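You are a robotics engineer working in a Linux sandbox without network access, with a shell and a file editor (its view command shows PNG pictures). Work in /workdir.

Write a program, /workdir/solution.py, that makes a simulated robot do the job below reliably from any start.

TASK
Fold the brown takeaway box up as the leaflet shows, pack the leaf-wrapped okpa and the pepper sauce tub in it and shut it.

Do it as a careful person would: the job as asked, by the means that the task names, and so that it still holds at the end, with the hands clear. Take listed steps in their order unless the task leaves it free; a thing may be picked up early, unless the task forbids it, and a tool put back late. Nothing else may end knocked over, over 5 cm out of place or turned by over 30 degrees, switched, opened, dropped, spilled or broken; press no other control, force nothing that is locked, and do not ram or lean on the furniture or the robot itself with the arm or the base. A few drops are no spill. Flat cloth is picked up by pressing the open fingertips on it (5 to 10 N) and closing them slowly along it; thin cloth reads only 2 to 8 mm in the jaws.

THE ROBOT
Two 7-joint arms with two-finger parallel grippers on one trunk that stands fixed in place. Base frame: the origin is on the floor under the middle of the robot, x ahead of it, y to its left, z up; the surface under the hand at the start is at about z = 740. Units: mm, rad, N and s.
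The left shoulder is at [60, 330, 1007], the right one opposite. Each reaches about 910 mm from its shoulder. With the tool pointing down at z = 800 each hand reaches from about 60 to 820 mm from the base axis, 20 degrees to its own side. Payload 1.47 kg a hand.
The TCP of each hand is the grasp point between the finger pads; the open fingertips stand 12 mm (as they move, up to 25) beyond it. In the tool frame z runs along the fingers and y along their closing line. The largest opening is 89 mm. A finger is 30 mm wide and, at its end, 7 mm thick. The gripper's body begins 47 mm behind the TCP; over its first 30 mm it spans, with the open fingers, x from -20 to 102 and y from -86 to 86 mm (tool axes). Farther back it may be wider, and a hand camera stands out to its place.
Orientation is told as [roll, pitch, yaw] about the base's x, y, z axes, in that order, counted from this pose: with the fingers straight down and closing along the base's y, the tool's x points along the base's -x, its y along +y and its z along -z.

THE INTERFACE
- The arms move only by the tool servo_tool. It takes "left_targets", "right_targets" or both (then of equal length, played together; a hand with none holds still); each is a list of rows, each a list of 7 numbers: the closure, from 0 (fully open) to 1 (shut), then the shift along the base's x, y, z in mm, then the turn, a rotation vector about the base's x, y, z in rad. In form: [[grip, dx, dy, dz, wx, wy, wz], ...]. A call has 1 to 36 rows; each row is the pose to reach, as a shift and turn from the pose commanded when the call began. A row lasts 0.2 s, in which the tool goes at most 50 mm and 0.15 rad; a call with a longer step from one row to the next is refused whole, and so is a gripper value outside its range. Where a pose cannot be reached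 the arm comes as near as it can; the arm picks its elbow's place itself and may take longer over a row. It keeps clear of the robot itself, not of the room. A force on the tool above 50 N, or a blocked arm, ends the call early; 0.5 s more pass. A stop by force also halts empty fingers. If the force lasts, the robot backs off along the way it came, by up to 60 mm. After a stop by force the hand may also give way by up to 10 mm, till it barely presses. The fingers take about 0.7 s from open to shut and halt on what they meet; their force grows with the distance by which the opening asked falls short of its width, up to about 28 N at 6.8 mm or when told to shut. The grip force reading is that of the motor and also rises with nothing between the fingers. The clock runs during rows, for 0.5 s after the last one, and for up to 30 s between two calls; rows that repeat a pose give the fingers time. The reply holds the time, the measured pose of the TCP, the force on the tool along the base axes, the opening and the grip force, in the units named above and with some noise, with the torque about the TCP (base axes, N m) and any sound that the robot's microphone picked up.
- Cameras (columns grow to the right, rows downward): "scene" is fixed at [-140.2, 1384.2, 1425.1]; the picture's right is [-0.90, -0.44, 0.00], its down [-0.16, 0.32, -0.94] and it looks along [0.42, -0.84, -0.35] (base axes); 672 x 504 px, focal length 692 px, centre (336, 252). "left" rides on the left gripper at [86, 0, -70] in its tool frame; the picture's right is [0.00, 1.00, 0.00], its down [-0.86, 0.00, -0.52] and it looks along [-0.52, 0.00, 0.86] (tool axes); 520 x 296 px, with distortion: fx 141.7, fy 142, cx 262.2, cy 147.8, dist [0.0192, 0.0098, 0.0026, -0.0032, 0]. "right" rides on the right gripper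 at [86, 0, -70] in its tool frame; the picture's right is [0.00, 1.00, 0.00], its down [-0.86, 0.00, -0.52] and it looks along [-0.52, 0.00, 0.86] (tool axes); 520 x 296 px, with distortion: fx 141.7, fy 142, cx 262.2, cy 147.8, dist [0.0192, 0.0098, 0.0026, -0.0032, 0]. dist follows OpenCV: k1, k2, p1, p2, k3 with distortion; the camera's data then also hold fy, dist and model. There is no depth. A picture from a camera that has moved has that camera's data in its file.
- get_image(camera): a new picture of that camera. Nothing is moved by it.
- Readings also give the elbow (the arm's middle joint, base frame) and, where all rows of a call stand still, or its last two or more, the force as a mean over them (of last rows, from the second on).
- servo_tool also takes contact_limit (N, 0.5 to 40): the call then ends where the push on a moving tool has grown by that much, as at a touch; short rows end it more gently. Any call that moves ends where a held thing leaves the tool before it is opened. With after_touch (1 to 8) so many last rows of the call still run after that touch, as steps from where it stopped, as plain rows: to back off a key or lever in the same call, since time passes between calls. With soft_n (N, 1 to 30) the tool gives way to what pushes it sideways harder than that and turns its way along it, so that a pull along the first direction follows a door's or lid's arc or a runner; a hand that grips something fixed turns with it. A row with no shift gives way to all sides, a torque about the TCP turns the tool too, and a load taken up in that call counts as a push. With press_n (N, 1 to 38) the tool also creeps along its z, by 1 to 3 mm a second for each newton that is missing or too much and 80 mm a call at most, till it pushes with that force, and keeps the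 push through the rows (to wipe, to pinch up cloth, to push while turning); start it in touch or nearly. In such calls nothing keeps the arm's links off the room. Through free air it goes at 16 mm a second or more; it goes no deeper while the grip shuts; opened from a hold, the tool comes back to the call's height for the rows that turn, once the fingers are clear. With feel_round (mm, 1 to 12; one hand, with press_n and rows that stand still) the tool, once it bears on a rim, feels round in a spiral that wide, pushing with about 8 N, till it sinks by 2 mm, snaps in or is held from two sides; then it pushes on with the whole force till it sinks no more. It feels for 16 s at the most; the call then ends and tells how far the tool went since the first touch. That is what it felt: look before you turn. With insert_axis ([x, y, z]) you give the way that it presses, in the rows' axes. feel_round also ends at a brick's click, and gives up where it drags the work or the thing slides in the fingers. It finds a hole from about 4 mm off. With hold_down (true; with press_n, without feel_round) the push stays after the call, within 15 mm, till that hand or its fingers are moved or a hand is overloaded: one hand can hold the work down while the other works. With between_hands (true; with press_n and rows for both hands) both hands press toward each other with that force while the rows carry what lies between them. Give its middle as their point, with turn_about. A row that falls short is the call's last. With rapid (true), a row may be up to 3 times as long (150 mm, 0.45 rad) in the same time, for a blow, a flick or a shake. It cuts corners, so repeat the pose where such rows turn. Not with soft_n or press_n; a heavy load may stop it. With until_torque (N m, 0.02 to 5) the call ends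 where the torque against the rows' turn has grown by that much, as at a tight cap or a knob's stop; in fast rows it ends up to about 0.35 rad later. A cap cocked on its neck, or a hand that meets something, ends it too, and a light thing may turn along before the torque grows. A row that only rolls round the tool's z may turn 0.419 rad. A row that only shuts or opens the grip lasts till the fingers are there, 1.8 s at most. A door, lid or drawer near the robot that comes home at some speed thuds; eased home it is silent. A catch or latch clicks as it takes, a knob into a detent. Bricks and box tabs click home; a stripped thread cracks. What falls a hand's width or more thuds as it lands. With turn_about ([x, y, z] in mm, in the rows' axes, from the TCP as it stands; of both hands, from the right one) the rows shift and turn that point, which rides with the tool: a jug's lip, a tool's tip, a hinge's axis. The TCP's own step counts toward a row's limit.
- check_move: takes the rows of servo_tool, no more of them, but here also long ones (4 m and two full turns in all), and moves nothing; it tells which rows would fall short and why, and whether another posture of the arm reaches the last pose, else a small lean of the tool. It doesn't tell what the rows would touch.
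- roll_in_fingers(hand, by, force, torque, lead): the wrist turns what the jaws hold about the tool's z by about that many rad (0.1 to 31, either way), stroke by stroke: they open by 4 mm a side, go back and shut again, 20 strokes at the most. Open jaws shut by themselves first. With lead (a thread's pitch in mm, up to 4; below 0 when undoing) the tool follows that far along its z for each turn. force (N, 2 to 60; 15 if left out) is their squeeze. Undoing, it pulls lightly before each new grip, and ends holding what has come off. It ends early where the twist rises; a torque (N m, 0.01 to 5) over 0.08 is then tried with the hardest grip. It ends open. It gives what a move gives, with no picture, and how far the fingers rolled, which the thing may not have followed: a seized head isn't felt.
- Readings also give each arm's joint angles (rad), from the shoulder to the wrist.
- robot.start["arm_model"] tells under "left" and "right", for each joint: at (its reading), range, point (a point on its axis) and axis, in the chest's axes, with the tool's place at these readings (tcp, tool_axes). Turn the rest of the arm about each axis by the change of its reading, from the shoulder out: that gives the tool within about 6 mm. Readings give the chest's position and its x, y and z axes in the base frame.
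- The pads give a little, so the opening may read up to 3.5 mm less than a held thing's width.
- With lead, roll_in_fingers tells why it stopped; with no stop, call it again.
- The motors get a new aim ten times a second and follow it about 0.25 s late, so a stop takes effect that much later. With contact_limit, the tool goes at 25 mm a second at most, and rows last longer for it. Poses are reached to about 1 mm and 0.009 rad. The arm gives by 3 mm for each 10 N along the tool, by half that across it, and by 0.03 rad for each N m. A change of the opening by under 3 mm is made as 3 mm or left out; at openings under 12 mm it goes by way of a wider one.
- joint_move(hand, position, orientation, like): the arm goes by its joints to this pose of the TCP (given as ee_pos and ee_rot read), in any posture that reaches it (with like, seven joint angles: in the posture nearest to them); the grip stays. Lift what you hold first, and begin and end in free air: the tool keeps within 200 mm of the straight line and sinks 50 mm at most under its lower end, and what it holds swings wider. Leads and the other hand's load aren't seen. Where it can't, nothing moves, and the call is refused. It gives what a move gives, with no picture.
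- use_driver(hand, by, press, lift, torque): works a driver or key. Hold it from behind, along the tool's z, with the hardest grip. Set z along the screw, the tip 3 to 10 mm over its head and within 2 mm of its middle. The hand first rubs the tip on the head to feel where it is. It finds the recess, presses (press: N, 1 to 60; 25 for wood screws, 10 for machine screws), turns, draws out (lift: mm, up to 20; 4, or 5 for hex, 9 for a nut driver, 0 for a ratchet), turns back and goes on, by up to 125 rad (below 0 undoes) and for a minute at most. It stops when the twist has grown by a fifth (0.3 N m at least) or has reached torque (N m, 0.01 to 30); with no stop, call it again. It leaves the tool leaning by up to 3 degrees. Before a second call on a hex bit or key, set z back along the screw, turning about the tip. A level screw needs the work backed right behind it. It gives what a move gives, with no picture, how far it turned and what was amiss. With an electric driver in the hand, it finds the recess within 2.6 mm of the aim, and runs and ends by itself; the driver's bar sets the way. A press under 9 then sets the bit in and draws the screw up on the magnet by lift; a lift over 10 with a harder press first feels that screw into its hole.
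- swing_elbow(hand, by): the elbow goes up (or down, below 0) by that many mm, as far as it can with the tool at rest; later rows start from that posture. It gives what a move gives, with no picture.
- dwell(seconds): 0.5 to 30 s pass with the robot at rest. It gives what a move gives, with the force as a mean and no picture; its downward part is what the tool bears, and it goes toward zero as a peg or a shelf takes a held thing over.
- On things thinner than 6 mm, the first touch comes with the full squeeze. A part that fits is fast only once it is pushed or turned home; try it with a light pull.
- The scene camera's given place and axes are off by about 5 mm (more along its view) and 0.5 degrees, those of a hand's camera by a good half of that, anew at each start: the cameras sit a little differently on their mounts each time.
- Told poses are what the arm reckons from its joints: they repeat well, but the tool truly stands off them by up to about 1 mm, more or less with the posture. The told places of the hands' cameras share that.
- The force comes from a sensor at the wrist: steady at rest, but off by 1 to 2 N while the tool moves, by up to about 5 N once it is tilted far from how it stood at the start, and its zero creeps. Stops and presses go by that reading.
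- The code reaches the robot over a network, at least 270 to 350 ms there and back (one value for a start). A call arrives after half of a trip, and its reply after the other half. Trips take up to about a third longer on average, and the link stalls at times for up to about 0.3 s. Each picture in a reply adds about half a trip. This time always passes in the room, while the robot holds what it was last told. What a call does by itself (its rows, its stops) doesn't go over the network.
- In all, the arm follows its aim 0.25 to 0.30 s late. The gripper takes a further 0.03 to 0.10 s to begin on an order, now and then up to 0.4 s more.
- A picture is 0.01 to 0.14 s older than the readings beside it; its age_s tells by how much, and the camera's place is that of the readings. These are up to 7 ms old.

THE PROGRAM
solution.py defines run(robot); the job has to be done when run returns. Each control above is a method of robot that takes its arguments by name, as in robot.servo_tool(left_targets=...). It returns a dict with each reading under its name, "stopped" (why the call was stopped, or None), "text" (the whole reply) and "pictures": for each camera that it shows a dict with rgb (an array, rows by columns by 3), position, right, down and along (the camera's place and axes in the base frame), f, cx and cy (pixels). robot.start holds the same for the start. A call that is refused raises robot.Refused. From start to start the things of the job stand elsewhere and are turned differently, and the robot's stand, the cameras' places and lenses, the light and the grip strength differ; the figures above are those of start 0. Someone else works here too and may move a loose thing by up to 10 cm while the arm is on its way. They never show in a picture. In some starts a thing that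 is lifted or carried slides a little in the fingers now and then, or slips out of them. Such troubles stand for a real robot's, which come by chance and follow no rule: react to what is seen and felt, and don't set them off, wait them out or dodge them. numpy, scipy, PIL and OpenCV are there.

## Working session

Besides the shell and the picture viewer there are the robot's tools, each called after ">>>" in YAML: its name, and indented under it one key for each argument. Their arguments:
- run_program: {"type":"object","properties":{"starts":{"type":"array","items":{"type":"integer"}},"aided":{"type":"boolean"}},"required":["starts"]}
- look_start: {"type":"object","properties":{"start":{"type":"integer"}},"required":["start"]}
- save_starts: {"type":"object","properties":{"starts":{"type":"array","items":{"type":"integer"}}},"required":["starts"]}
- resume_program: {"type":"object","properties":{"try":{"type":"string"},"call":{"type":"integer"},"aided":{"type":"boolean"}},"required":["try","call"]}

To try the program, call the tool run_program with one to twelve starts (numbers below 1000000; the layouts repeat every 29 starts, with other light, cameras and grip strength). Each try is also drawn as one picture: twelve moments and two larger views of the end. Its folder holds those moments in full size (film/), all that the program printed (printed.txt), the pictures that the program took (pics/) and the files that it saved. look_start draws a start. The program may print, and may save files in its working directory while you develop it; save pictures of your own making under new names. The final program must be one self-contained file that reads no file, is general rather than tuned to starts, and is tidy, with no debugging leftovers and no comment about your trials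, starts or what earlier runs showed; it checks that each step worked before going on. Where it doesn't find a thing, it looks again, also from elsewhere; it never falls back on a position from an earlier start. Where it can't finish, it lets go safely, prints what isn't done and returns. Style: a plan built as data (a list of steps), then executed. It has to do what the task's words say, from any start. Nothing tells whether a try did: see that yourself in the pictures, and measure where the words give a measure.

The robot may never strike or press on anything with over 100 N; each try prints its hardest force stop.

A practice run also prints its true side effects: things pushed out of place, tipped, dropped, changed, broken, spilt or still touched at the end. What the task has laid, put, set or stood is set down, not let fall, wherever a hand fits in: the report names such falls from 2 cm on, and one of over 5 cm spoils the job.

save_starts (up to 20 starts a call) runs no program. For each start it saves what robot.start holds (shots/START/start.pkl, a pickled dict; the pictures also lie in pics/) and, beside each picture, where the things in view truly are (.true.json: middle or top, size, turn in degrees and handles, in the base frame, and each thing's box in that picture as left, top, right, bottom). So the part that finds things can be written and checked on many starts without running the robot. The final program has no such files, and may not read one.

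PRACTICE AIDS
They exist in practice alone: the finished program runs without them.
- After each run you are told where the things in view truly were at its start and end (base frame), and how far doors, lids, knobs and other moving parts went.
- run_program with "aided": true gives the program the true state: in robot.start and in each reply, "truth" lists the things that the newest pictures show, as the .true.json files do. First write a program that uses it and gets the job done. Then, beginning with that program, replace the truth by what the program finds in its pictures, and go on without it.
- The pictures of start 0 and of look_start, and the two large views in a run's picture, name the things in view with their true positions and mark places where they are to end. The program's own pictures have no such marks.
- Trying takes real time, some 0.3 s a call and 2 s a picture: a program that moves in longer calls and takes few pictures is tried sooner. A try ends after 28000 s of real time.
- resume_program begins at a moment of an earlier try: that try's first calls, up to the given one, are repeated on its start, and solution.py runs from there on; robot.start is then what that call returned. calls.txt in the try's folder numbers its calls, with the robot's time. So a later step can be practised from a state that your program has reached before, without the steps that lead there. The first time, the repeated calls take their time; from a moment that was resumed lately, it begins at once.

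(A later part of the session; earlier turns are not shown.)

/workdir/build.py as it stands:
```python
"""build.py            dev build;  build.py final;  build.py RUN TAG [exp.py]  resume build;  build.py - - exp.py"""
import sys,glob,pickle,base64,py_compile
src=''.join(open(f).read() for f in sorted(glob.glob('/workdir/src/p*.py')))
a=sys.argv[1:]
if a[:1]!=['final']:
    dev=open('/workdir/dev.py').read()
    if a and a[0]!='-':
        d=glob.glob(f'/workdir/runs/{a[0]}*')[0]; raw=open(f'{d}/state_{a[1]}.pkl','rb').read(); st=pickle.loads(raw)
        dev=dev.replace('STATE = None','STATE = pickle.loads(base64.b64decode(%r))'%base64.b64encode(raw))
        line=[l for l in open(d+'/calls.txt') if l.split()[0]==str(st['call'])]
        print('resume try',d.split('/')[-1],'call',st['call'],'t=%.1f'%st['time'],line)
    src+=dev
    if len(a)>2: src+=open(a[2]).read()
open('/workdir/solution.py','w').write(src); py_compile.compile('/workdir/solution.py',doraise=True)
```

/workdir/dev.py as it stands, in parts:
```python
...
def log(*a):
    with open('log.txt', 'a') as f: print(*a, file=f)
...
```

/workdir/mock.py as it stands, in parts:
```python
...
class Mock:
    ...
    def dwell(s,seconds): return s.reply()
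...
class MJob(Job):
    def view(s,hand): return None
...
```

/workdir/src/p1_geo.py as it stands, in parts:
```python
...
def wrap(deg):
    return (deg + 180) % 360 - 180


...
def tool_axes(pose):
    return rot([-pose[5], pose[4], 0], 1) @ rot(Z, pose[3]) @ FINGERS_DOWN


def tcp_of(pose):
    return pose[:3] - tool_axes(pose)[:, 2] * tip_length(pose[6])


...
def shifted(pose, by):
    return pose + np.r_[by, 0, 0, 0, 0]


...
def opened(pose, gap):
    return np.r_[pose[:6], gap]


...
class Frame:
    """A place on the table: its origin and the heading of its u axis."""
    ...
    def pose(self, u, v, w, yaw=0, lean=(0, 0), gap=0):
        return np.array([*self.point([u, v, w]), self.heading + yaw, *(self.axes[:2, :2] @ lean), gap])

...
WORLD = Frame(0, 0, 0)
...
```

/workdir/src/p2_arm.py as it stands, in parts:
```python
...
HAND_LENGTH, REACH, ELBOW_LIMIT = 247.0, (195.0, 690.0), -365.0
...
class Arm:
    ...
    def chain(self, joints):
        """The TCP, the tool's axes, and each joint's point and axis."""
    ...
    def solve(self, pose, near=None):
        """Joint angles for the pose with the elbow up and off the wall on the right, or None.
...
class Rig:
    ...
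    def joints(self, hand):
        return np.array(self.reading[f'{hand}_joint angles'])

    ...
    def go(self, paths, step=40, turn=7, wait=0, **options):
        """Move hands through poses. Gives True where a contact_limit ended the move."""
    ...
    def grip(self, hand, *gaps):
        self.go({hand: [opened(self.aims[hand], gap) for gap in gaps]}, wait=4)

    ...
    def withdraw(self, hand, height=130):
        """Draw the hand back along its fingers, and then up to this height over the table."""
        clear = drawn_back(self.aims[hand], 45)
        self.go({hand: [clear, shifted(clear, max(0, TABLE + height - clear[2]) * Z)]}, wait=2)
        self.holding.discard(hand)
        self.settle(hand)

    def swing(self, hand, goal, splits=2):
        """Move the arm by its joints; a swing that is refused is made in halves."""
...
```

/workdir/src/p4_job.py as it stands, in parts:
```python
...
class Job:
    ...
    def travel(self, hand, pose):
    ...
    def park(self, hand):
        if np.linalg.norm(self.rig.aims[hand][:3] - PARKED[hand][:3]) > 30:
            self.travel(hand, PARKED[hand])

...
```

>>> resume_program:
  try: "056_start0"
  call: 337
  aided: true

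```text
start 0: the program ran to its end; ended at 937 s after 57 calls; force stops 0; side effects: none; picture: runs/057_start0/film.png
truly, at the start (base frame, mm): brown takeaway box middle [492.0, 151.0, 741.0], turned -81.0 degrees; leaf-wrapped okpa middle [509.0, -132.0, 765.0], turned -100.0 degrees; brown takeaway box inside top [494.0, 151.0, 743.0], turned -81.0 degrees; pepper sauce tub middle [424.0, -113.0, 764.0], turned -103.0 degrees; brown takeaway box left front ear middle [373.0, 249.0, 741.0], turned to -0.0 degrees (shut 90.0, open 0.0); brown takeaway box front wall middle [392.0, 135.0, 741.0], turned to -0.0 degrees (shut 90.0, open 0.0); brown takeaway box left side middle [474.0, 266.0, 741.0], turned to 0.0 degrees (shut 90.0, open 0.0); brown takeaway box wall top middle [364.0, 130.0, 741.0], turned to -0.0 degrees (shut 90.0, open 0.0); brown takeaway box inner wall middle [336.0, 126.0, 741.0], turned to -0.0 degrees (shut 90.0, open 0.0); brown takeaway box left back ear middle [574.0, 282.0, 741.0], turned to 0.0 degrees (shut 90.0, open 0.0); brown takeaway box back wall middle [593.0, 167.0, 741.0], turned to -0.0 degrees (shut 90.0, open 0.0); brown takeaway box right front ear middle [410.0, 19.0, 741.0], turned to -0.0 degrees (shut 90.0, open 0.0); serving board middle [468.0, -123.0, 744.0], turned -103.0 degrees; brown takeaway box right side middle [511.0, 36.0, 741.0], turned to 0.0 degrees (shut 90.0, open 0.0); brown takeaway box right back ear middle [611.0, 52.0, 741.0], turned to 0.0 degrees (shut 90.0, open 0.0); brown takeaway box left lid wing middle [674.0, 288.0, 741.0], turned to 0.0 degrees (shut 90.0, open 0.0)
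truly, at the end (base frame, mm): brown takeaway box middle [438.0, 104.0, 741.0], turned -5.0 degrees; leaf-wrapped okpa middle [509.0, -131.0, 765.0], turned -99.0 degrees; brown takeaway box inside top [438.0, 105.0, 743.0], turned -5.0 degrees; pepper sauce tub middle [424.0, -113.0, 764.0], turned -103.0 degrees; serving board middle [468.0, -123.0, 744.0], turned -103.0 degrees; brown takeaway box wall top middle [431.0, 30.0, 792.0], turned to 85.2 degrees (shut 90.0, open 0.0); brown takeaway box inner wall middle [431.0, 34.0, 767.0], turned to 93.9 degrees (shut 90.0, open 0.0); brown takeaway box lid flap middle [458.0, 324.0, 879.0], turned to 74.0 degrees (shut 90.0, open 0.0); brown takeaway box right side middle [529.0, 95.0, 767.0], turned to 89.0 degrees (shut 90.0, open 0.0); box leaflet middle [732.0, -273.0, 873.0], turned -94.0 degrees; brown takeaway box lid middle [453.0, 276.0, 816.0], turned to -0.3 degrees (shut 90.0, open 0.0); brown takeaway box left side middle [346.0, 112.0, 767.0], turned to 88.9 degrees (shut 90.0, open 0.0); brown takeaway box right lid wing middle [537.0, 259.0, 833.0], turned to 95.2 degrees (shut 90.0, open 0.0); brown takeaway box left lid wing middle [368.0, 274.0, 833.0], turned to 96.1 degrees (shut 90.0, open 0.0); brown takeaway box right back ear middle [508.0, 173.0, 767.0], turned to 85.3 degrees (shut 90.0, open 0.0); brown takeaway box back wall middle [446.0, 200.0, 757.0], turned to 38.0 degrees (shut 90.0, open 0.0)
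truly, parts that move: brown takeaway box left front ear turns from 90 (shut) to 0 (open) degrees: -0 at the start, -24.9 to 151.3 on the way, 89.6 at the end; brown takeaway box front wall turns from 90 (shut) to 0 (open) degrees: -0 at the start, -0 to 90.5 on the way, 89.4 at the end; brown takeaway box left side turns from 90 (shut) to 0 (open) degrees: 0 at the start, 0 to 145.1 on the way, 88.9 at the end; brown takeaway box wall top turns from 90 (shut) to 0 (open) degrees: -0 at the start, -0 to 87.9 on the way, 85.2 at the end; brown takeaway box inner wall turns from 90 (shut) to 0 (open) degrees: -0 at the start, -0 to 127.5 on the way, 93.9 at the end; brown takeaway box left back ear turns from 90 (shut) to 0 (open) degrees: 0 at the start, -24.8 to 150.4 on the way, 87.1 at the end; brown takeaway box back wall turns from 90 (shut) to 0 (open) degrees: -0 at the start, -0.4 to 89.8 on the way, 38 at the end; brown takeaway box right front ear turns from 90 (shut) to 0 (open) degrees: -0 at the start, -22.4 to 149.1 on the way, 89.6 at the end
t=937 {'BW': 38, 'FW': 89, 'IW': 94, 'LBE': 87, 'LFE': 90, 'LLW': 96, 'LS': 89, 'LF': 74, 'RBE': 85, 'RFE': 90, 'RLW': 95, 'RS': 89, 'WT': 85}
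```

```bash
cd /workdir; ./L | grep -E "EXP|FAIL|Error|File|LEFT|left the|heard" | cut -c1-250; grep -n "okpa" runs/04[0-6]*/log.txt | head -5 | cut -c1-200
```

```text
EXP 48.5 0 gap 50.4 force 4.0 4.1 tilt 1 [115.0, 53.0, 32.0] {'foot_top_z': [809.0, 842.0]} [0.1, -0.04, 0.01]
EXP 48.5 3 gap 49.9 force 4.6 4.2 tilt 2 [115.0, 53.0, 32.0] {'foot_top_z': [807.0, 843.0]} [0.05, 0.0, 0.02]
EXP 47.5 0 gap 49.3 force 8.1 8.3 tilt 1 [115.0, 53.0, 32.0] {'foot_top_z': [809.0, 842.0]} [0.05, 0.0, 0.02]
EXP 47.5 3 gap 49.3 force 7.2 7.2 tilt 1 [115.0, 53.0, 32.0] {'foot_top_z': [808.0, 842.0]} [-0.01, -0.03, 0.03]
EXP 46 3 gap 48.8 force 10.2 10.1 tilt 1 [115.0, 53.0, 32.0] {'foot_top_z': [809.0, 842.0]} [0.03, -0.01, 0.02]
EXP 46 8 gap 48.8 force 9.4 11.0 tilt 44 [115.0, 53.0, 32.0] {'foot_top_z': [760.0, 863.0]} [0.1, 0.0, 0.01]
runs/043_start20/log.txt:29:{'name': 'leaf-wrapped okpa', 'centre': [367.0, -87.0, 765.0], 'size': [115.0, 53.0, 32.0], 'yaw': -25.0, 'tilt': 1, 'foot_top_z': [748.0, 781.0]}
```

```bash
cd /workdir && cat > x1.py <<'E'
def experiment(job):
    rig=job.rig
    def ok():
        job.view('right'); return PX.T['leaf-wrapped okpa']
    def gf(): return rig.reading['right_finger_gap'],rig.reading['right_finger_force']
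    job.park('left')
    for squeeze,off,dw in ((48.5,2,5),(47.5,2,5),(47.5,4,5),(46,2,5),(46,4,5),(47.5,4,10),(0,4,5),(48.5,0,5),(47.5,0,5)):
        t=ok(); F=Frame(*t['centre'][:2],t['yaw'])
        p=F.pose(off,0,70,0 if abs(wrap(F.heading+90))<90 else 180,gap=72)
        job.travel('right',p); p=shifted(p,(9+dw-70)*Z)
        rig.go({'right':p},step=15,wait=2)
        rig.go({'right':[opened(p,g) for g in (64,58,54,squeeze)]},wait=4); f0=gf(); up=shifted(rig.aims['right'],64*Z)
        T=[]
        if off:
          q=up+[-60,-30,0,60,0,0,0]
          rig.go({'right':[up,q]},step=20,turn=5,wait=2); T.append(ok()['tilt'])
          rig.dwell(5); T.append(ok()['tilt'])
          rig.go({'right':[up]},step=20,turn=5,wait=2); T.append(ok()['tilt'])
        log('EXP',squeeze,off,dw,f0,gf(),'tilt',T,ok()['size'])
        rig.go({'right':opened(p,squeeze)},step=5,wait=2); rig.grip('right',72); rig.withdraw('right',70)
    ok()
E
python3 build.py 056_start0 9 x1.py
```

```text
resume try 056_start0 call 476 t=1132.5 ['476 1132.8 s get_image\n']
```

>>> resume_program:
  try: "056_start0"
  call: 337
  aided: true

```text
start 0: the program ran to its end; ended at 1069 s after 118 calls; force stops 0; side effects: okpa parcel broken; picture: runs/058_start0/film.png
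truly, at the start (base frame, mm): brown takeaway box middle [492.0, 151.0, 741.0], turned -81.0 degrees; leaf-wrapped okpa middle [509.0, -132.0, 765.0], turned -100.0 degrees; brown takeaway box inside top [494.0, 151.0, 743.0], turned -81.0 degrees; pepper sauce tub middle [424.0, -113.0, 764.0], turned -103.0 degrees; brown takeaway box left front ear middle [373.0, 249.0, 741.0], turned to -0.0 degrees (shut 90.0, open 0.0); brown takeaway box front wall middle [392.0, 135.0, 741.0], turned to -0.0 degrees (shut 90.0, open 0.0); brown takeaway box left side middle [474.0, 266.0, 741.0], turned to 0.0 degrees (shut 90.0, open 0.0); brown takeaway box wall top middle [364.0, 130.0, 741.0], turned to -0.0 degrees (shut 90.0, open 0.0); brown takeaway box inner wall middle [336.0, 126.0, 741.0], turned to -0.0 degrees (shut 90.0, open 0.0); brown takeaway box left back ear middle [574.0, 282.0, 741.0], turned to 0.0 degrees (shut 90.0, open 0.0); brown takeaway box back wall middle [593.0, 167.0, 741.0], turned to -0.0 degrees (shut 90.0, open 0.0); brown takeaway box right front ear middle [410.0, 19.0, 741.0], turned to -0.0 degrees (shut 90.0, open 0.0); serving board middle [468.0, -123.0, 744.0], turned -103.0 degrees; brown takeaway box right side middle [511.0, 36.0, 741.0], turned to 0.0 degrees (shut 90.0, open 0.0); brown takeaway box right back ear middle [611.0, 52.0, 741.0], turned to 0.0 degrees (shut 90.0, open 0.0); brown takeaway box left lid wing middle [674.0, 288.0, 741.0], turned to 0.0 degrees (shut 90.0, open 0.0)
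truly, at the end (base frame, mm): brown takeaway box middle [438.0, 104.0, 741.0], turned -5.0 degrees; leaf-wrapped okpa middle [510.0, -131.0, 765.0], turned -99.0 degrees; brown takeaway box inside top [438.0, 105.0, 743.0], turned -5.0 degrees; pepper sauce tub middle [424.0, -113.0, 764.0], turned -103.0 degrees; serving board middle [468.0, -123.0, 744.0], turned -103.0 degrees; brown takeaway box wall top middle [431.0, 30.0, 792.0], turned to 85.2 degrees (shut 90.0, open 0.0); brown takeaway box inner wall middle [431.0, 34.0, 767.0], turned to 93.9 degrees (shut 90.0, open 0.0); brown takeaway box lid flap middle [458.0, 324.0, 879.0], turned to 74.0 degrees (shut 90.0, open 0.0); brown takeaway box right side middle [529.0, 95.0, 767.0], turned to 89.0 degrees (shut 90.0, open 0.0); box leaflet middle [732.0, -273.0, 873.0], turned -94.0 degrees; brown takeaway box left side middle [346.0, 112.0, 767.0], turned to 88.9 degrees (shut 90.0, open 0.0); brown takeaway box lid middle [453.0, 276.0, 816.0], turned to -0.3 degrees (shut 90.0, open 0.0); brown takeaway box right lid wing middle [537.0, 259.0, 833.0], turned to 95.2 degrees (shut 90.0, open 0.0); brown takeaway box left lid wing middle [368.0, 274.0, 833.0], turned to 96.1 degrees (shut 90.0, open 0.0); brown takeaway box right back ear middle [508.0, 173.0, 767.0], turned to 85.3 degrees (shut 90.0, open 0.0); brown takeaway box back wall middle [446.0, 200.0, 757.0], turned to 38.0 degrees (shut 90.0, open 0.0)
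truly, parts that move: brown takeaway box left front ear turns from 90 (shut) to 0 (open) degrees: -0 at the start, -0 to -0 on the way, -0 at the end; brown takeaway box front wall turns from 90 (shut) to 0 (open) degrees: -0 at the start, -0 to 89.4 on the way, 89.4 at the end; brown takeaway box left side turns from 90 (shut) to 0 (open) degrees: 0 at the start, 0 to 88.9 on the way, 88.9 at the end; brown takeaway box wall top turns from 90 (shut) to 0 (open) degrees: -0 at the start, -0 to 85.2 on the way, 85.2 at the end; brown takeaway box inner wall turns from 90 (shut) to 0 (open) degrees: -0 at the start, -0 to 93.9 on the way, 93.9 at the end; brown takeaway box left back ear turns from 90 (shut) to 0 (open) degrees: 0 at the start, 0 to 87.1 on the way, 87.1 at the end; brown takeaway box back wall turns from 90 (shut) to 0 (open) degrees: -0 at the start, -0 to 38 on the way, 38 at the end; brown takeaway box right front ear turns from 90 (shut) to 0 (open) degrees: -0 at the start, -0 to -0 on the way, -0 at the end
t=1069 {'BW': 38, 'FW': 89, 'IW': 94, 'LBE': 87, 'LFE': 90, 'LLW': 96, 'LS': 89, 'LF': 74, 'RBE': 85, 'RFE': 90, 'RLW': 95, 'RS': 89, 'WT': 85}
```

```bash
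cd /workdir; ./L | grep -E "EXP|FAIL|Error|File|LEFT|left the|heard" | cut -c1-250; ls runs/058*/pics | tail -2
```

```text
EXP 48.5 2 5 (50.4, 4.4) (50.4, 4.5) tilt [26, 26, 26] [115.0, 53.0, 32.0]
EXP 47.5 2 5 (49.6, 6.4) (49.6, 6.1) tilt [1, 1, 1] [115.0, 53.0, 32.0]
EXP 47.5 4 5 (49.3, 7.1) (49.3, 6.7) tilt [5, 5, 5] [115.0, 53.0, 32.0]
EXP 46 2 5 (48.8, 9.3) (48.8, 10.3) tilt [1, 1, 1] [115.0, 53.0, 32.0]
EXP 46 4 5 (48.8, 9.9) (48.8, 9.4) tilt [1, 1, 1] [115.0, 53.0, 32.0]
EXP 47.5 4 10 (49.6, 7.2) (49.6, 7.3) tilt [1, 1, 1] [115.0, 53.0, 32.0]
EXP 0 4 5 (39.2, 23.6) (39.2, 22.9) tilt [0, 0, 0] [115.0, 53.0, 32.0]
EXP 48.5 0 5 (48.8, 0.1) (48.8, 0.1) tilt [] [115.0, 53.0, 32.0]
EXP 47.5 0 5 (47.7, 0.1) (47.7, 0.1) tilt [] [115.0, 53.0, 32.0]
511_right.json
511_right.png
```

```bash
cd /workdir; cat > x1.py <<'E'
def experiment(job):
    rig=job.rig; arm=rig.arms['right']
    def ok(n='leaf-wrapped okpa'):
        job.view('right'); return PX.T[n]
    job.park('left')
    def least(j,path):
        j=j.copy()
        for p in path:
            for _ in range(4):
                tcp,tool,pts,ax=arm.chain(j); e=np.r_[(tcp_of(p)-tcp)/200,Rotation.from_matrix(tool_axes(p)@tool.T).as_rotvec()]
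                J=np.vstack([np.cross(ax,tcp-pts).T/200,ax.T]); j+=np.linalg.pinv(J)@e
        return arm.chain(j)[2][3].round()
    for p,rise in ((WORLD.pose(287,-82,62,-150,gap=60),[0,0,108]),(WORLD.pose(425,-40,120,85-360,(-2,-25),50),[0,-20,60]),(WORLD.pose(330,-130,62,0,gap=60),[0,0,108])):
      for sw in (0,-25,-45):
        arm.swivels=(20,10,0,-12,-25,-35); job.travel('right',shifted(p,[40,0,60]))
        arm.swivels=(sw,); G=ELBOW_LIMIT; globals()['ELBOW_LIMIT']=-999
        j=arm.solve(p); j2=arm.solve(shifted(p,rise),j); globals()['ELBOW_LIMIT']=G
        if j is None: log('EXP none',sw); continue
        rig.swing('right',j); e0=rig.reading['right_elbow']; j=rig.joints('right')
        try: rig.go({'right':shifted(p,rise)},wait=2)
        except Failed: pass
        e1=rig.reading['right_elbow']; rig.go({'right':rig.aims['right']},wait=15)
        log('EXP',sw,j.round(1),np.round(e0),'->',np.round(e1),np.round(rig.reading['right_elbow']),'const',j2 is not None and arm.chain(j2)[2][3].round(),'least',least(j,np.linspace(p,shifted(p,rise),10)))
    arm.swivels=(20,10,0,-12,-25,-35)
    for squeeze,off,lim in ((47.5,9,5),(47.5,0,0)):
        t=ok(); F=Frame(*t['centre'][:2],t['yaw'])
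        p=F.pose(off,0,70,0 if abs(wrap(F.heading+90))<90 else 180,gap=72)
        job.travel('right',p); p=shifted(p,(14-70)*Z)
        rig.go({'right':p},step=15,wait=2)
        rig.go({'right':[opened(p,g) for g in (64,58,54,squeeze)]},wait=4)
        rig.go({'right':shifted(rig.aims['right'],90*Z)},step=20,wait=5); t=ok(); log('EXP up',t['tilt'],t['foot_top_z'])
        if lim: s=rig.go({'right':opened(p,squeeze)},step=3,contact_limit=lim); t=ok(); log('EXP down',s,rig.pose('right')[2]-740,t['tilt'],t['foot_top_z'])
        rig.grip('right',72); rig.withdraw('right',110)
    t=ok('pepper sauce tub'); p=WORLD.pose(*t['centre'][:2],70,-13,gap=72); job.travel('right',p); p=shifted(p,-56*Z); rig.go({'right':p},step=15,wait=2)
    rig.grip('right',60,49); rig.go({'right':shifted(rig.aims['right'],64*Z)},step=20,wait=5); rig.grip('right',72); rig.dwell(2); ok()
E
python3 build.py 056_start0 9 x1.py
```

```text
resume try 056_start0 call 476 t=1132.5 ['476 1132.8 s get_image\n']
```

>>> resume_program:
  try: "056_start0"
  call: 337
  aided: true

```text
start 0: the program ran to its end; ended at 980 s after 64 calls; force stops 0; side effects: okpa parcel was dropped, not set down; sauce tub was dropped, not set down; leaf-wrapped okpa was let fall 9 cm into its place; pepper sauce tub was let fall 7 cm into its place; picture: runs/059_start0/film.png
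truly, at the start (base frame, mm): brown takeaway box middle [492.0, 151.0, 741.0], turned -81.0 degrees; leaf-wrapped okpa middle [509.0, -132.0, 765.0], turned -100.0 degrees; brown takeaway box inside top [494.0, 151.0, 743.0], turned -81.0 degrees; pepper sauce tub middle [424.0, -113.0, 764.0], turned -103.0 degrees; brown takeaway box left front ear middle [373.0, 249.0, 741.0], turned to -0.0 degrees (shut 90.0, open 0.0); brown takeaway box front wall middle [392.0, 135.0, 741.0], turned to -0.0 degrees (shut 90.0, open 0.0); brown takeaway box left side middle [474.0, 266.0, 741.0], turned to 0.0 degrees (shut 90.0, open 0.0); brown takeaway box wall top middle [364.0, 130.0, 741.0], turned to -0.0 degrees (shut 90.0, open 0.0); brown takeaway box inner wall middle [336.0, 126.0, 741.0], turned to -0.0 degrees (shut 90.0, open 0.0); brown takeaway box left back ear middle [574.0, 282.0, 741.0], turned to 0.0 degrees (shut 90.0, open 0.0); brown takeaway box back wall middle [593.0, 167.0, 741.0], turned to -0.0 degrees (shut 90.0, open 0.0); brown takeaway box right front ear middle [410.0, 19.0, 741.0], turned to -0.0 degrees (shut 90.0, open 0.0); serving board middle [468.0, -123.0, 744.0], turned -103.0 degrees; brown takeaway box right side middle [511.0, 36.0, 741.0], turned to 0.0 degrees (shut 90.0, open 0.0); brown takeaway box right back ear middle [611.0, 52.0, 741.0], turned to 0.0 degrees (shut 90.0, open 0.0); brown takeaway box left lid wing middle [674.0, 288.0, 741.0], turned to 0.0 degrees (shut 90.0, open 0.0)
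truly, at the end (base frame, mm): brown takeaway box middle [438.0, 104.0, 741.0], turned -5.0 degrees; leaf-wrapped okpa middle [511.0, -126.0, 765.0], turned -100.0 degrees; brown takeaway box inside top [438.0, 105.0, 743.0], turned -5.0 degrees; pepper sauce tub middle [424.0, -112.0, 764.0], turned -103.0 degrees; serving board middle [468.0, -123.0, 744.0], turned -103.0 degrees; brown takeaway box wall top middle [431.0, 30.0, 792.0], turned to 85.2 degrees (shut 90.0, open 0.0); brown takeaway box front wall middle [431.0, 27.0, 767.0], turned to 89.4 degrees (shut 90.0, open 0.0); brown takeaway box inner wall middle [431.0, 34.0, 767.0], turned to 93.9 degrees (shut 90.0, open 0.0); brown takeaway box lid flap middle [458.0, 324.0, 879.0], turned to 74.0 degrees (shut 90.0, open 0.0); brown takeaway box right side middle [529.0, 95.0, 767.0], turned to 89.0 degrees (shut 90.0, open 0.0); brown takeaway box left side middle [346.0, 112.0, 767.0], turned to 88.9 degrees (shut 90.0, open 0.0); brown takeaway box lid middle [453.0, 276.0, 816.0], turned to -0.3 degrees (shut 90.0, open 0.0); brown takeaway box right lid wing middle [537.0, 259.0, 833.0], turned to 95.2 degrees (shut 90.0, open 0.0); brown takeaway box right back ear middle [508.0, 173.0, 767.0], turned to 85.3 degrees (shut 90.0, open 0.0); brown takeaway box left back ear middle [381.0, 184.0, 767.0], turned to 87.1 degrees (shut 90.0, open 0.0); brown takeaway box left lid wing middle [368.0, 274.0, 833.0], turned to 96.1 degrees (shut 90.0, open 0.0)
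truly, parts that move: brown takeaway box left front ear turns from 90 (shut) to 0 (open) degrees: -0 at the start, -0 to -0 on the way, -0 at the end; brown takeaway box front wall turns from 90 (shut) to 0 (open) degrees: -0 at the start, -0 to 89.4 on the way, 89.4 at the end; brown takeaway box left side turns from 90 (shut) to 0 (open) degrees: 0 at the start, 0 to 88.9 on the way, 88.9 at the end; brown takeaway box wall top turns from 90 (shut) to 0 (open) degrees: -0 at the start, -0 to 85.2 on the way, 85.2 at the end; brown takeaway box inner wall turns from 90 (shut) to 0 (open) degrees: -0 at the start, -0 to 93.9 on the way, 93.9 at the end; brown takeaway box left back ear turns from 90 (shut) to 0 (open) degrees: 0 at the start, 0 to 87.1 on the way, 87.1 at the end; brown takeaway box back wall turns from 90 (shut) to 0 (open) degrees: -0 at the start, -0 to 38 on the way, 38 at the end; brown takeaway box right front ear turns from 90 (shut) to 0 (open) degrees: -0 at the start, -0 to -0 on the way, -0 at the end
t=979 {'BW': 38, 'FW': 89, 'IW': 94, 'LBE': 87, 'LFE': 90, 'LLW': 96, 'LS': 89, 'LF': 74, 'RBE': 85, 'RFE': 90, 'RLW': 95, 'RS': 89, 'WT': 85}
```

```bash
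cd /workdir; ./L | grep -E "EXP|FAIL|Error|File|LEFT|left the|heard" | cut -c1-200
```

```text
EXP 0 [ 0.7 -0.2  0.1  2.7  0.   0.6  0.3] [  56. -327. 1305.] -> [   9. -379. 1296.] [   9. -379. 1296.] const [  13. -382. 1296.] least [   6. -375. 1296.]
EXP -25 [-0.3 -0.4  1.2  2.7  0.6  0.7 -0.1] [ -25. -252. 1281.] -> [ -90. -265. 1256.] [ -89. -265. 1256.] const [ -70. -291. 1272.] least [ -89. -264. 1256.]
EXP -45 [-0.5 -0.7  1.4  2.6  0.9  1.  -0.4] [ -83. -195. 1230.] -> [-115. -215. 1219.] [-115. -215. 1219.] const [-115. -217. 1220.] least [-116. -215. 1218.]
EXP 0 [ 0.9 -0.  -0.3  2.4  0.7  0.6  1.7] [  97. -310. 1302.] -> [  66. -346. 1304.] [  66. -346. 1304.] const [  59. -330. 1305.] least [  67. -347. 1304.]
EXP -25 [ 2.1  0.4 -1.7  2.4  1.1  0.9  1.4] [  42. -204. 1276.] -> [   7. -203. 1271.] [   7. -203. 1271.] const [  14. -221. 1280.] least [   9. -204. 1272.]
EXP -45 [ 2.1  0.7 -1.7  2.4  1.3  1.2  1.3] [  11. -136. 1227.] -> [-1.000e+00 -1.500e+02  1.236e+03] [-1.000e+00 -1.500e+02  1.236e+03] const [  -3. -141. 1228.] least [  -2. -149. 1235.]
EXP 0 [ 0.6 -0.2  0.   2.7  0.   0.6 -2.5] [  59. -329. 1305.] -> [   2. -371. 1296.] [   2. -371. 1296.] const [   3. -372. 1296.] least [   2. -370. 1296.]
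EXP none -25
EXP none -45
EXP up 1 [839.0, 872.0]
EXP down False 13.218106102729962 1 [748.0, 782.0]
EXP up 1 [838.0, 872.0]
```

```bash
cd /workdir && ./P 058_start0 339 410 | grep -E "EXP|OK=" | awk '/EXP/{print substr($0,1,16); next} {printf "%s %s | ", $3, $NF}' | cut -c1-260; for s in 4 19; do ./P 056_start$s 336 411 | grep -E "OK=|TUB=" | awk '{printf "%s %s %s | ", $1,$3, $0~/TOUCH/?$(NF-1):$NF}' | cut -c1-900; echo; done
```

```text
357 r:-100,-10,78.0 OK=-100,-13,79,y96,t42 | 359 r:-528,-94,78.3 OK=-523,-94,79,y155,t41 | 360 r:-528,-94,15.6 OK=-525,-94,25,y154,t1 | 393 r:30,-1,77.6 OK=30,-1,88,y90,t1 | 396 r:32,-0,6.6 OK=31,0,18,y91,t1 | 

350 r:-103,4,78.2 OK=-101,0,77,y96,t48 | 352 r:-517,-30,78.0 OK=-512,-32,77,y158,t48 | 353 r:-517,-30,58.5 OK=-512,-32,57,y158,t45 | 354 r:-517,-31,58.4 OK=-498,-39,25,y157,t1 | 384 r:30,0,77.8 OK=30,0,89,y91,t1 | 386 r:31,0,78.3 OK=32,0,89,y91,t1 | 387 r:31,0,6.8 OK=32,0,18,y91,t1 | 403 r:-31,-1,78.0 TUB=-32,0,88,y149,t0 | 405 r:-31,1,78.1 TUB=-31,1,88,y149,t0 | 406 r:-30,0,7.1 TUB=-31,0,18,y149,t0 | 
```

```bash
cd /workdir && ./P 058_start0 0 9999 | grep -E "EXP|OK=" | awk '/EXP/{print substr($0,1,16); next} {printf "%s %s | ", $3, $NF}' | cut -c1-260; sed -n 1,5p runs/058_start0/log.txt | cut -c1-100; grep -c "OK=" runs/058_start0/log.txt
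```

```text
l:368,-10,280.1 TUB=-217,-4,23,y172,t0 | r:-265,-34,78.7 OK=-263,-32,82,y-124,t26 | r:-230,-90,79.0 OK=-227,-90,82,y176,t26 | EXP 48.5 2 5 (50
r:-229,-91,14.6 OK=-227,-91,24,y176,t1 | r:-266,-34,78.6 OK=-264,-32,89,y-125,t1 | r:-230,-92,78.0 OK=-227,-91,89,y176,t1 | EXP 47.5 2 5 (49
r:-230,-92,14.0 OK=-227,-91,25,y175,t1 | r:-268,-34,77.5 OK=-265,-31,87,y-124,t5 | r:-232,-92,77.4 OK=-227,-91,87,y176,t5 | EXP 47.5 4 5 (49
r:-232,-91,14.0 OK=-227,-91,24,y176,t1 | r:-265,-34,78.8 OK=-264,-33,90,y-124,t1 | r:-230,-92,78.8 OK=-228,-91,90,y175,t1 | EXP 46 2 5 (48.8
r:-230,-92,14.8 OK=-228,-91,26,y175,t1 | r:-230,-92,14.5 OK=-227,-91,24,y176,t1 | r:-268,-34,78.3 OK=-265,-30,88,y-124,t1 | r:-232,-91,78.7 OK=-227,-91,89,y176,t1 | EXP 46 4 5 (48.8
r:-232,-91,14.9 OK=-228,-90,25,y176,t1 | r:-267,-34,83.8 OK=-265,-31,89,y-124,t1 | r:-232,-92,83.3 OK=-227,-91,89,y176,t1 | EXP 47.5 4 10 (4
r:-232,-92,19.6 OK=-227,-92,25,y176,t1 | r:-267,-35,78.5 OK=-265,-32,88,y-124,t0 | r:-232,-92,78.6 OK=-228,-92,88,y176,t0 | EXP 0 4 5 (39.2,
r:-232,-93,14.5 OK=-227,-92,24,y176,t0 | EXP 48.5 0 5 (48
EXP 47.5 0 5 (47
477 J l:368,-10,292.0 g89 BW=38 FW=89 IW=94 LBE=87 LF=74 LFE=90 LLW=96 LS=89 RBE=85 RFE=90 RLW=95 RS
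478 s l:368,-10,280.1 g0 OK=-228,-91,24,y175,t1 TUB=-217,-4,23,y172,t0
480 J r:-232,-91,63.4 g0 j[-0.4  0.4  0.9  2.1 -0.4  0.8 -0.7]
481 s r:-230,-92,70.1 g72
482 s r:-230,-92,14.2 g72 ROOM-3
23
```

```bash
cd /workdir && cat > x1.py <<'E'
def experiment(job):
    rig=job.rig
    def ok():
        job.view('right'); return PX.T['leaf-wrapped okpa']
    def gf():
        a=[]
        for _ in range(4): rig.dwell(0.5); a.append([rig.reading['right_finger_gap'],rig.reading['right_finger_force']])
        return np.mean(a,0).round(1)
    job.park('left')
    def at(off,dy=0,dyaw=0):
        t=ok(); F=Frame(*t['centre'][:2],t['yaw'])
        p=F.pose(off,dy,14,dyaw+(0 if abs(wrap(F.heading+90))<90 else 180),gap=72)
        if rig.aims['right'][2]>900: job.travel('right',shifted(p,56*Z))
        rig.go({'right':p},step=15,wait=2); return p
    for squeeze in (48.5,47.5,46):
      o=[]
      for off in (-9,-6,-3,0,3,6,9):
        p=at(off)
        rig.go({'right':[opened(p,g) for g in (64,58,54,squeeze)]},wait=4); up=shifted(rig.aims['right'],64*Z)
        rig.go({'right':[up,up+[-30,-20,0,30,0,0,0],up]},step=20,turn=5,wait=2); t=ok(); o.append(t['tilt'])
        if t['tilt']>15:
            s=rig.go({'right':opened(p,squeeze)},step=3,contact_limit=5); t=ok(); o.append((s,round(rig.pose('right')[2]-740),t['tilt']))
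            if s:
                a=rig.aims['right']; y=tool_axes(a)[:,1]; n=int((a[2]-754)/2.5)+1
                s=rig.go({'right':[shifted(a,(754-a[2])*k/n*Z+y*3*np.sin(k*np.pi/2)) for k in range(1,n+1)]},contact_limit=6); t=ok(); o.append((s,round(rig.pose('right')[2]-740),t['tilt']))
        else: rig.go({'right':opened(p,squeeze)},step=10,wait=2)
        rig.grip('right',72)
      log('EXP',squeeze,o)
    p=at(0)
    for squeeze in (47.5,46,47.5,45,47.5,44,47.5,43,47.5):
        rig.go({'right':[opened(p,g) for g in (60,60,56,53,squeeze)]},wait=4); rig.dwell(5); log('EXP',squeeze,gf())
    rig.grip('right',72); rig.withdraw('right')
E
python3 build.py 056_start0 9 x1.py
```

```text
resume try 056_start0 call 476 t=1132.5 ['476 1132.8 s get_image\n']
```

>>> resume_program:
  try: "056_start0"
  call: 337
  aided: true

```text
start 0: the program ran to its end; ended at 1275 s after 213 calls; force stops 0; side effects: none; picture: runs/060_start0/film.png
truly, at the start (base frame, mm): brown takeaway box middle [492.0, 151.0, 741.0], turned -81.0 degrees; leaf-wrapped okpa middle [509.0, -132.0, 765.0], turned -100.0 degrees; brown takeaway box inside top [494.0, 151.0, 743.0], turned -81.0 degrees; pepper sauce tub middle [424.0, -113.0, 764.0], turned -103.0 degrees; brown takeaway box left front ear middle [373.0, 249.0, 741.0], turned to -0.0 degrees (shut 90.0, open 0.0); brown takeaway box front wall middle [392.0, 135.0, 741.0], turned to -0.0 degrees (shut 90.0, open 0.0); brown takeaway box left side middle [474.0, 266.0, 741.0], turned to 0.0 degrees (shut 90.0, open 0.0); brown takeaway box wall top middle [364.0, 130.0, 741.0], turned to -0.0 degrees (shut 90.0, open 0.0); brown takeaway box inner wall middle [336.0, 126.0, 741.0], turned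 to -0.0 degrees (shut 90.0, open 0.0); brown takeaway box left back ear middle [574.0, 282.0, 741.0], turned to 0.0 degrees (shut 90.0, open 0.0); brown takeaway box back wall middle [593.0, 167.0, 741.0], turned to -0.0 degrees (shut 90.0, open 0.0); brown takeaway box right front ear middle [410.0, 19.0, 741.0], turned to -0.0 degrees (shut 90.0, open 0.0); serving board middle [468.0, -123.0, 744.0], turned -103.0 degrees; brown takeaway box right side middle [511.0, 36.0, 741.0], turned to 0.0 degrees (shut 90.0, open 0.0); brown takeaway box right back ear middle [611.0, 52.0, 741.0], turned to 0.0 degrees (shut 90.0, open 0.0); brown takeaway box left lid wing middle [674.0, 288.0, 741.0], turned to 0.0 degrees (shut 90.0, open 0.0)
truly, at the end (base frame, mm): brown takeaway box middle [438.0, 104.0, 741.0], turned -5.0 degrees; leaf-wrapped okpa middle [496.0, -137.0, 765.0], turned -95.0 degrees; brown takeaway box inside top [438.0, 105.0, 743.0], turned -5.0 degrees; pepper sauce tub middle [422.0, -110.0, 764.0], turned -98.0 degrees; serving board middle [468.0, -123.0, 744.0], turned -103.0 degrees; brown takeaway box wall top middle [431.0, 30.0, 792.0], turned to 85.2 degrees (shut 90.0, open 0.0); brown takeaway box inner wall middle [431.0, 34.0, 767.0], turned to 93.9 degrees (shut 90.0, open 0.0); brown takeaway box lid flap middle [458.0, 324.0, 879.0], turned to 74.0 degrees (shut 90.0, open 0.0); brown takeaway box right side middle [529.0, 95.0, 767.0], turned to 89.0 degrees (shut 90.0, open 0.0); box leaflet middle [732.0, -273.0, 873.0], turned -94.0 degrees; brown takeaway box lid middle [453.0, 276.0, 816.0], turned to -0.3 degrees (shut 90.0, open 0.0); brown takeaway box right lid wing middle [537.0, 259.0, 833.0], turned to 95.2 degrees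 (shut 90.0, open 0.0); brown takeaway box left lid wing middle [368.0, 274.0, 833.0], turned to 96.1 degrees (shut 90.0, open 0.0); brown takeaway box left side middle [346.0, 112.0, 767.0], turned to 88.9 degrees (shut 90.0, open 0.0); brown takeaway box right back ear middle [508.0, 173.0, 767.0], turned to 85.3 degrees (shut 90.0, open 0.0); brown takeaway box left back ear middle [381.0, 184.0, 767.0], turned to 87.1 degrees (shut 90.0, open 0.0)
truly, parts that move: brown takeaway box left front ear turns from 90 (shut) to 0 (open) degrees: -0 at the start, -0 to -0 on the way, -0 at the end; brown takeaway box front wall turns from 90 (shut) to 0 (open) degrees: -0 at the start, -0 to 89.4 on the way, 89.4 at the end; brown takeaway box left side turns from 90 (shut) to 0 (open) degrees: 0 at the start, 0 to 88.9 on the way, 88.9 at the end; brown takeaway box wall top turns from 90 (shut) to 0 (open) degrees: -0 at the start, -0 to 85.2 on the way, 85.2 at the end; brown takeaway box inner wall turns from 90 (shut) to 0 (open) degrees: -0 at the start, -0 to 93.9 on the way, 93.9 at the end; brown takeaway box left back ear turns from 90 (shut) to 0 (open) degrees: 0 at the start, 0 to 87.1 on the way, 87.1 at the end; brown takeaway box back wall turns from 90 (shut) to 0 (open) degrees: -0 at the start, -0 to 38 on the way, 38 at the end; brown takeaway box right front ear turns from 90 (shut) to 0 (open) degrees: -0 at the start, -0 to -0 on the way, -0 at the end
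t=1275 {'BW': 38, 'FW': 89, 'IW': 94, 'LBE': 87, 'LFE': 90, 'LLW': 96, 'LS': 89, 'LF': 74, 'RBE': 85, 'RFE': 90, 'RLW': 95, 'RS': 89, 'WT': 85}
```

```bash
cd /workdir; ./L | grep -E "EXP|FAIL|Error|File|LEFT|left the|heard" | cut -c1-250
```

```text
EXP 48.5 [1, 1, 0, 12, 1, 28, (True, 14, 1), (False, 14, 1), 3]
EXP 47.5 [0, 18, (False, 14, 1), 12, 1, 1, 1, 1]
EXP 46 [0, 1, 1, 1, 1, 0, 1]
EXP 47.5 [49.6  7.2]
EXP 46 [48.8  9.9]
EXP 47.5 [49.6  7. ]
EXP 45 [48.8 12.5]
EXP 47.5 [49.6  6.3]
EXP 44 [48.  13.9]
EXP 47.5 [49.6  4.8]
EXP 43 [47.2 13.9]
EXP 47.5 [48.8  3.6]
```

```bash
cd /workdir; ./P 056_start1 171 253 | grep -v " J l" | cut -c1-110; ./P 056_start19 170 205 | cut -c1-100
```

```text
173 s l:1,94,127.0 g44
   fit l err 0.8,-1.0,-0.1 share 0.88 doubt 0.5 
175 s l:0,91,17.2 g44
176 s l:1,91,17.6 g3 F-0,1,2 LS=88
177 s l:1,92,18.1 g3 box=484,205,10,t0
178 s l:1,92,18.6 g24 LS=85
179 s l:0,94,129.7 g24
   fit l err 0.4,-1.0,-0.1 share 0.91 doubt 0.5 
181 J r:-166,-1,100.5 g0
182 s r:-166,-1,103.1 g44
184 s l:36,-1,110.4 g0
   fit rl err 1.0,-0.6,-0.1 share 0.71 doubt 0.4 
   fit rl err 0.9,-0.6,-0.1 share 0.71 doubt 0.4 
   fit rl err 1.0,-0.6,-0.1 share 0.7 doubt 0.4 
187 s l:36,-0,6.1 g0
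188 P l:36,-1,2.9 g0 F-8,5,29
189 P l:36,-1,3.0 g0 F-3,3,30
   fit r err -0.6,-2.3,-0.6 share 0.68 doubt 0.8 
   fit r err -0.5,-2.3,-0.6 share 0.68 doubt 0.8 
   fit r err -0.5,-2.3,-0.6 share 0.68 doubt 0.8 
191 s r:-166,-1,7.9 g44
192 s r:-166,-1,3.1 g44
193 s r:-167,-1,2.2 g44
194 s r:-166,-1,1.7 g44
195 s r:-167,-1,0.6 g44
196 s r:-167,-1,0.1 g44
197 P r:-157,0,13.3 g46 F-10,-1,1 FW=4 IW=4 WT=4 box=486,205,10,t0
198 s r:-119,1,53.4 g45 F-5,-1,7 FW=0 IW=16 WT=62 box=488,205,10,t0
199 s r:-162,-1,104.1 g44 IW=3 WT=28
   fit r err -0.3,-1.8,-0.8 share 0.72 doubt 0.8  IW 27/3
   fit r err -0.3,-1.8,-0.8 share 0.73 doubt 0.8  IW 26/3
   fit r err -0.3,-1.8,-0.8 share 0.73 doubt 0.8  IW 27/3
   FAILED the box is not where it should be
201 s r:-166,-1,170.0 g44
202 s l:46,1,154.4 g0
203 J r:-101,-363,291.1 g44
204 s r:-101,-365,289.1 g0
206 s l:-18,-3,169.5 g89
   fit l err 1.2,-0.5,-0.3 share 0.8 doubt 0.8  FW 3/0 WT 28/28
== step 3 raise the front wall and lock it call 207 t=495
   chose [488. 206.  10.] RollFront{'hand': 'right', 'yaw': -90} room 15 0.0s
208 J r:-165,-0,101.4 g0
209 s r:-165,1,101.9 g44
211 s l:36,0,110.7 g0
   fit rl err 1.1,-0.6,-0.3 share 0.78 doubt 0.4 
214 s l:36,0,5.3 g0
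215 P l:35,-1,2.5 g0 F-8,6,30
216 P l:35,-1,2.6 g0 F-3,2,29
   fit r err -0.4,-2.3,-1.1 share 0.78 doubt 0.9 
218 s r:-167,1,6.9 g44 WT=22
219 s r:-167,1,3.7 g44 F-1,-1,4 IW=0 WT=14
220 P r:-144,-1,18.1 g45 F-4,-0,2 IW=6 WT=36
221 s r:-120,-2,48.3 g44 F-2,-0,0 FW=11 IW=10 WT=53 box=490,206,9,t0
222 s r:-164,-2,102.5 g44 FW=0 IW=4 WT=28
   fit r err -0.6,-2.1,-0.2 share 0.79 doubt 0.7 
224 s r:-208,-2,5.9 g0
225 s r:-86,-2,73.2 g42 F-1,-1,2 FW=62 IW=12 WT=67
226 s r:-68,-2,56.9 g47 F-1,-0,2 FW=74 WT=78
227 s r:-57,-1,47.5 g48 F-0,1,4 FW=87 IW=14 LFE=98 RFE=97 WT=75
228 s r:-58,-1,41.8 g45 F0,0,4 LS=89 RS=89 WT=85
229 s r:-59,-1,37.7 g40 F1,0,3 FW=89 IW=12 LFE=92 RFE=92 WT=96 LEFT
230 s r:-61,-1,30.9 g36 F1,1,2 IW=25 LEFT
231 s r:-64,-1,24.4 g28 F2,1,1 IW=44 LFE=90 RFE=90 LEFT
232 s r:-69,-1,22.9 g19 F2,0,0 IW=63 LEFT
233 s r:-69,-1,23.0 g19 F-1,-8,5
234 s r:-70,-1,34.7 g19 F-1,-9,5 IW=66 WT=93
235 P r:-69,1,32.9 g20 F-8,-18,36
236 P r:-69,1,32.0 g20 F-8,-19,37
237 P r:-68,4,25.6 g22 F-4,-11,37 IW=68
238 P r:-68,4,25.6 g21 F-5,-11,36 IW=70
239 P r:-68,4,25.5 g21 F-4,-9,35 IW=72 WT=90
240 P r:-69,4,25.0 g21 F-5,-10,36 IW=74
241 P r:-68,4,24.2 g21 F-4,-9,36 WT=88
242 s r:-68,4,23.8 g21 F8,8,7 IW=76
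243 s r:-72,-15,46.1 g18 F2,2,3 ELBOW-378 IW=69 WT=91 box=488,196,14,t0 LEFT
244 s r:-68,-19,125.8 g18 ELBOW-395 FW=51 IW=45 LFE=88 LS=85 RFE=88 RS=85 WT=56
245 s l:50,6,114.4 g0 ELBOW-395 box=488,200,13,t0
246 J r:-67,-23,260.0 g18
247 J r:-120,-352,289.2 g18
248 s r:-120,-352,289.8 g0
250 s l:-12,5,169.9 g89
   fit l err 12.6,1.3,-1.5 share 0.54 doubt 71.9 
   fit l err -25.5,0.0,0.1 share 0.55 doubt 1.0 
   fit l err -22.2,-0.4,0.3 share 0.53 doubt 1.1 
   FAILED the box is not where it should be
   fit ll err -0.0,-0.3,0.5 share 0.87 doubt 0.4 
== step 3 raise the front wall and lock it call 253 t=607
   chose [488. 200.  14.] RollFront{'hand': 'right', 'yaw': -90} room 15 0.0s
172 s l:35,1,6.0 g0
173 P l:35,1,3.1 g0 F-10,7,31
174 P l:35,1,3.0 g0 F-4,3,30
   fit r err 0.5,-0.8,-0.0 share 0.99 doubt 0.5 
176 s r:-166,-1,6.6 g44
177 s r:-166,-1,2.5 g44
178 s r:-166,-1,2.1 g44
179 s r:-166,-1,2.1 g44
180 P r:-157,0,15.0 g46 F-10,-1,-0 FW=3 IW=4 WT=4 box=488,203,10,t0
181 s r:-117,0,50.2 g45 F-4,1,2 FW=0 IW=69 WT=14
182 s r:-159,-2,103.8 g44 IW=33 WT=3
   fit r err 1.7,-1.1,-0.3 share 0.99 doubt 1.0  IW 27/33
184 s r:-206,0,6.2 g0
185 s r:-83,-0,74.0 g42 F-2,1,1 FW=63 IW=68 WT=13
186 s r:-65,-0,58.7 g46 F-1,-1,3 FW=78 IW=78
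187 s r:-55,0,46.8 g46 F-1,-0,3 FW=90 IW=82 LFE=90 RFE=90
188 s r:-56,-0,40.3 g46 F-1,1,2 IW=94
189 s r:-57,-0,34.4 g41 F-1,0,2 IW=106
190 s r:-60,0,29.0 g35 F-2,-0,3 IW=119
191 s r:-63,0,27.1 g30 F-2,-2,7 IW=123 WT=16
192 s r:-65,0,24.4 g24 F-1,-2,8 IW=127 WT=22
193 s r:-69,0,23.2 g17 F-1,-7,4 IW=125 RS=87 WT=38
194 s r:-70,2,32.0 g15 F-2,-5,0 IW=122 WT=46
195 P r:-72,4,24.0 g12 F-10,-13,36 IW=107 WT=69 box=490,204,10,t0
196 P r:-74,4,22.6 g10 F-13,-12,33 IW=100 RS=89 WT=81 heard: click, click
197 s r:-71,4,24.7 g19 F-8,-1,9 IW=96 WT=83
198 s r:-67,-33,110.7 g17 ELBOW-401 IW=100 WT=79
199 s l:45,3,114.6 g0 ELBOW-401
200 J r:-66,-34,260.4 g17
201 J r:-103,-363,289.3 g17
202 s r:-104,-362,289.9 g0
203 J l:-14,-3,157.8 g0
204 s l:-14,-3,170.0 g89
   fit l err 0.6,0.2,-0.3 share 0.99 doubt 0.8 
== step 4 raise the back wall call 205 t=502
   chose [430. 110.  50.] TipTray{'hand': 'left', 'side': 'left', 'yaw': 0} room 15 0.0s
   chose via [460. 158.  30.] Pinch{'hand': 'left', 'side': 'left', 'yaw': 180} room 15 0.0s
```

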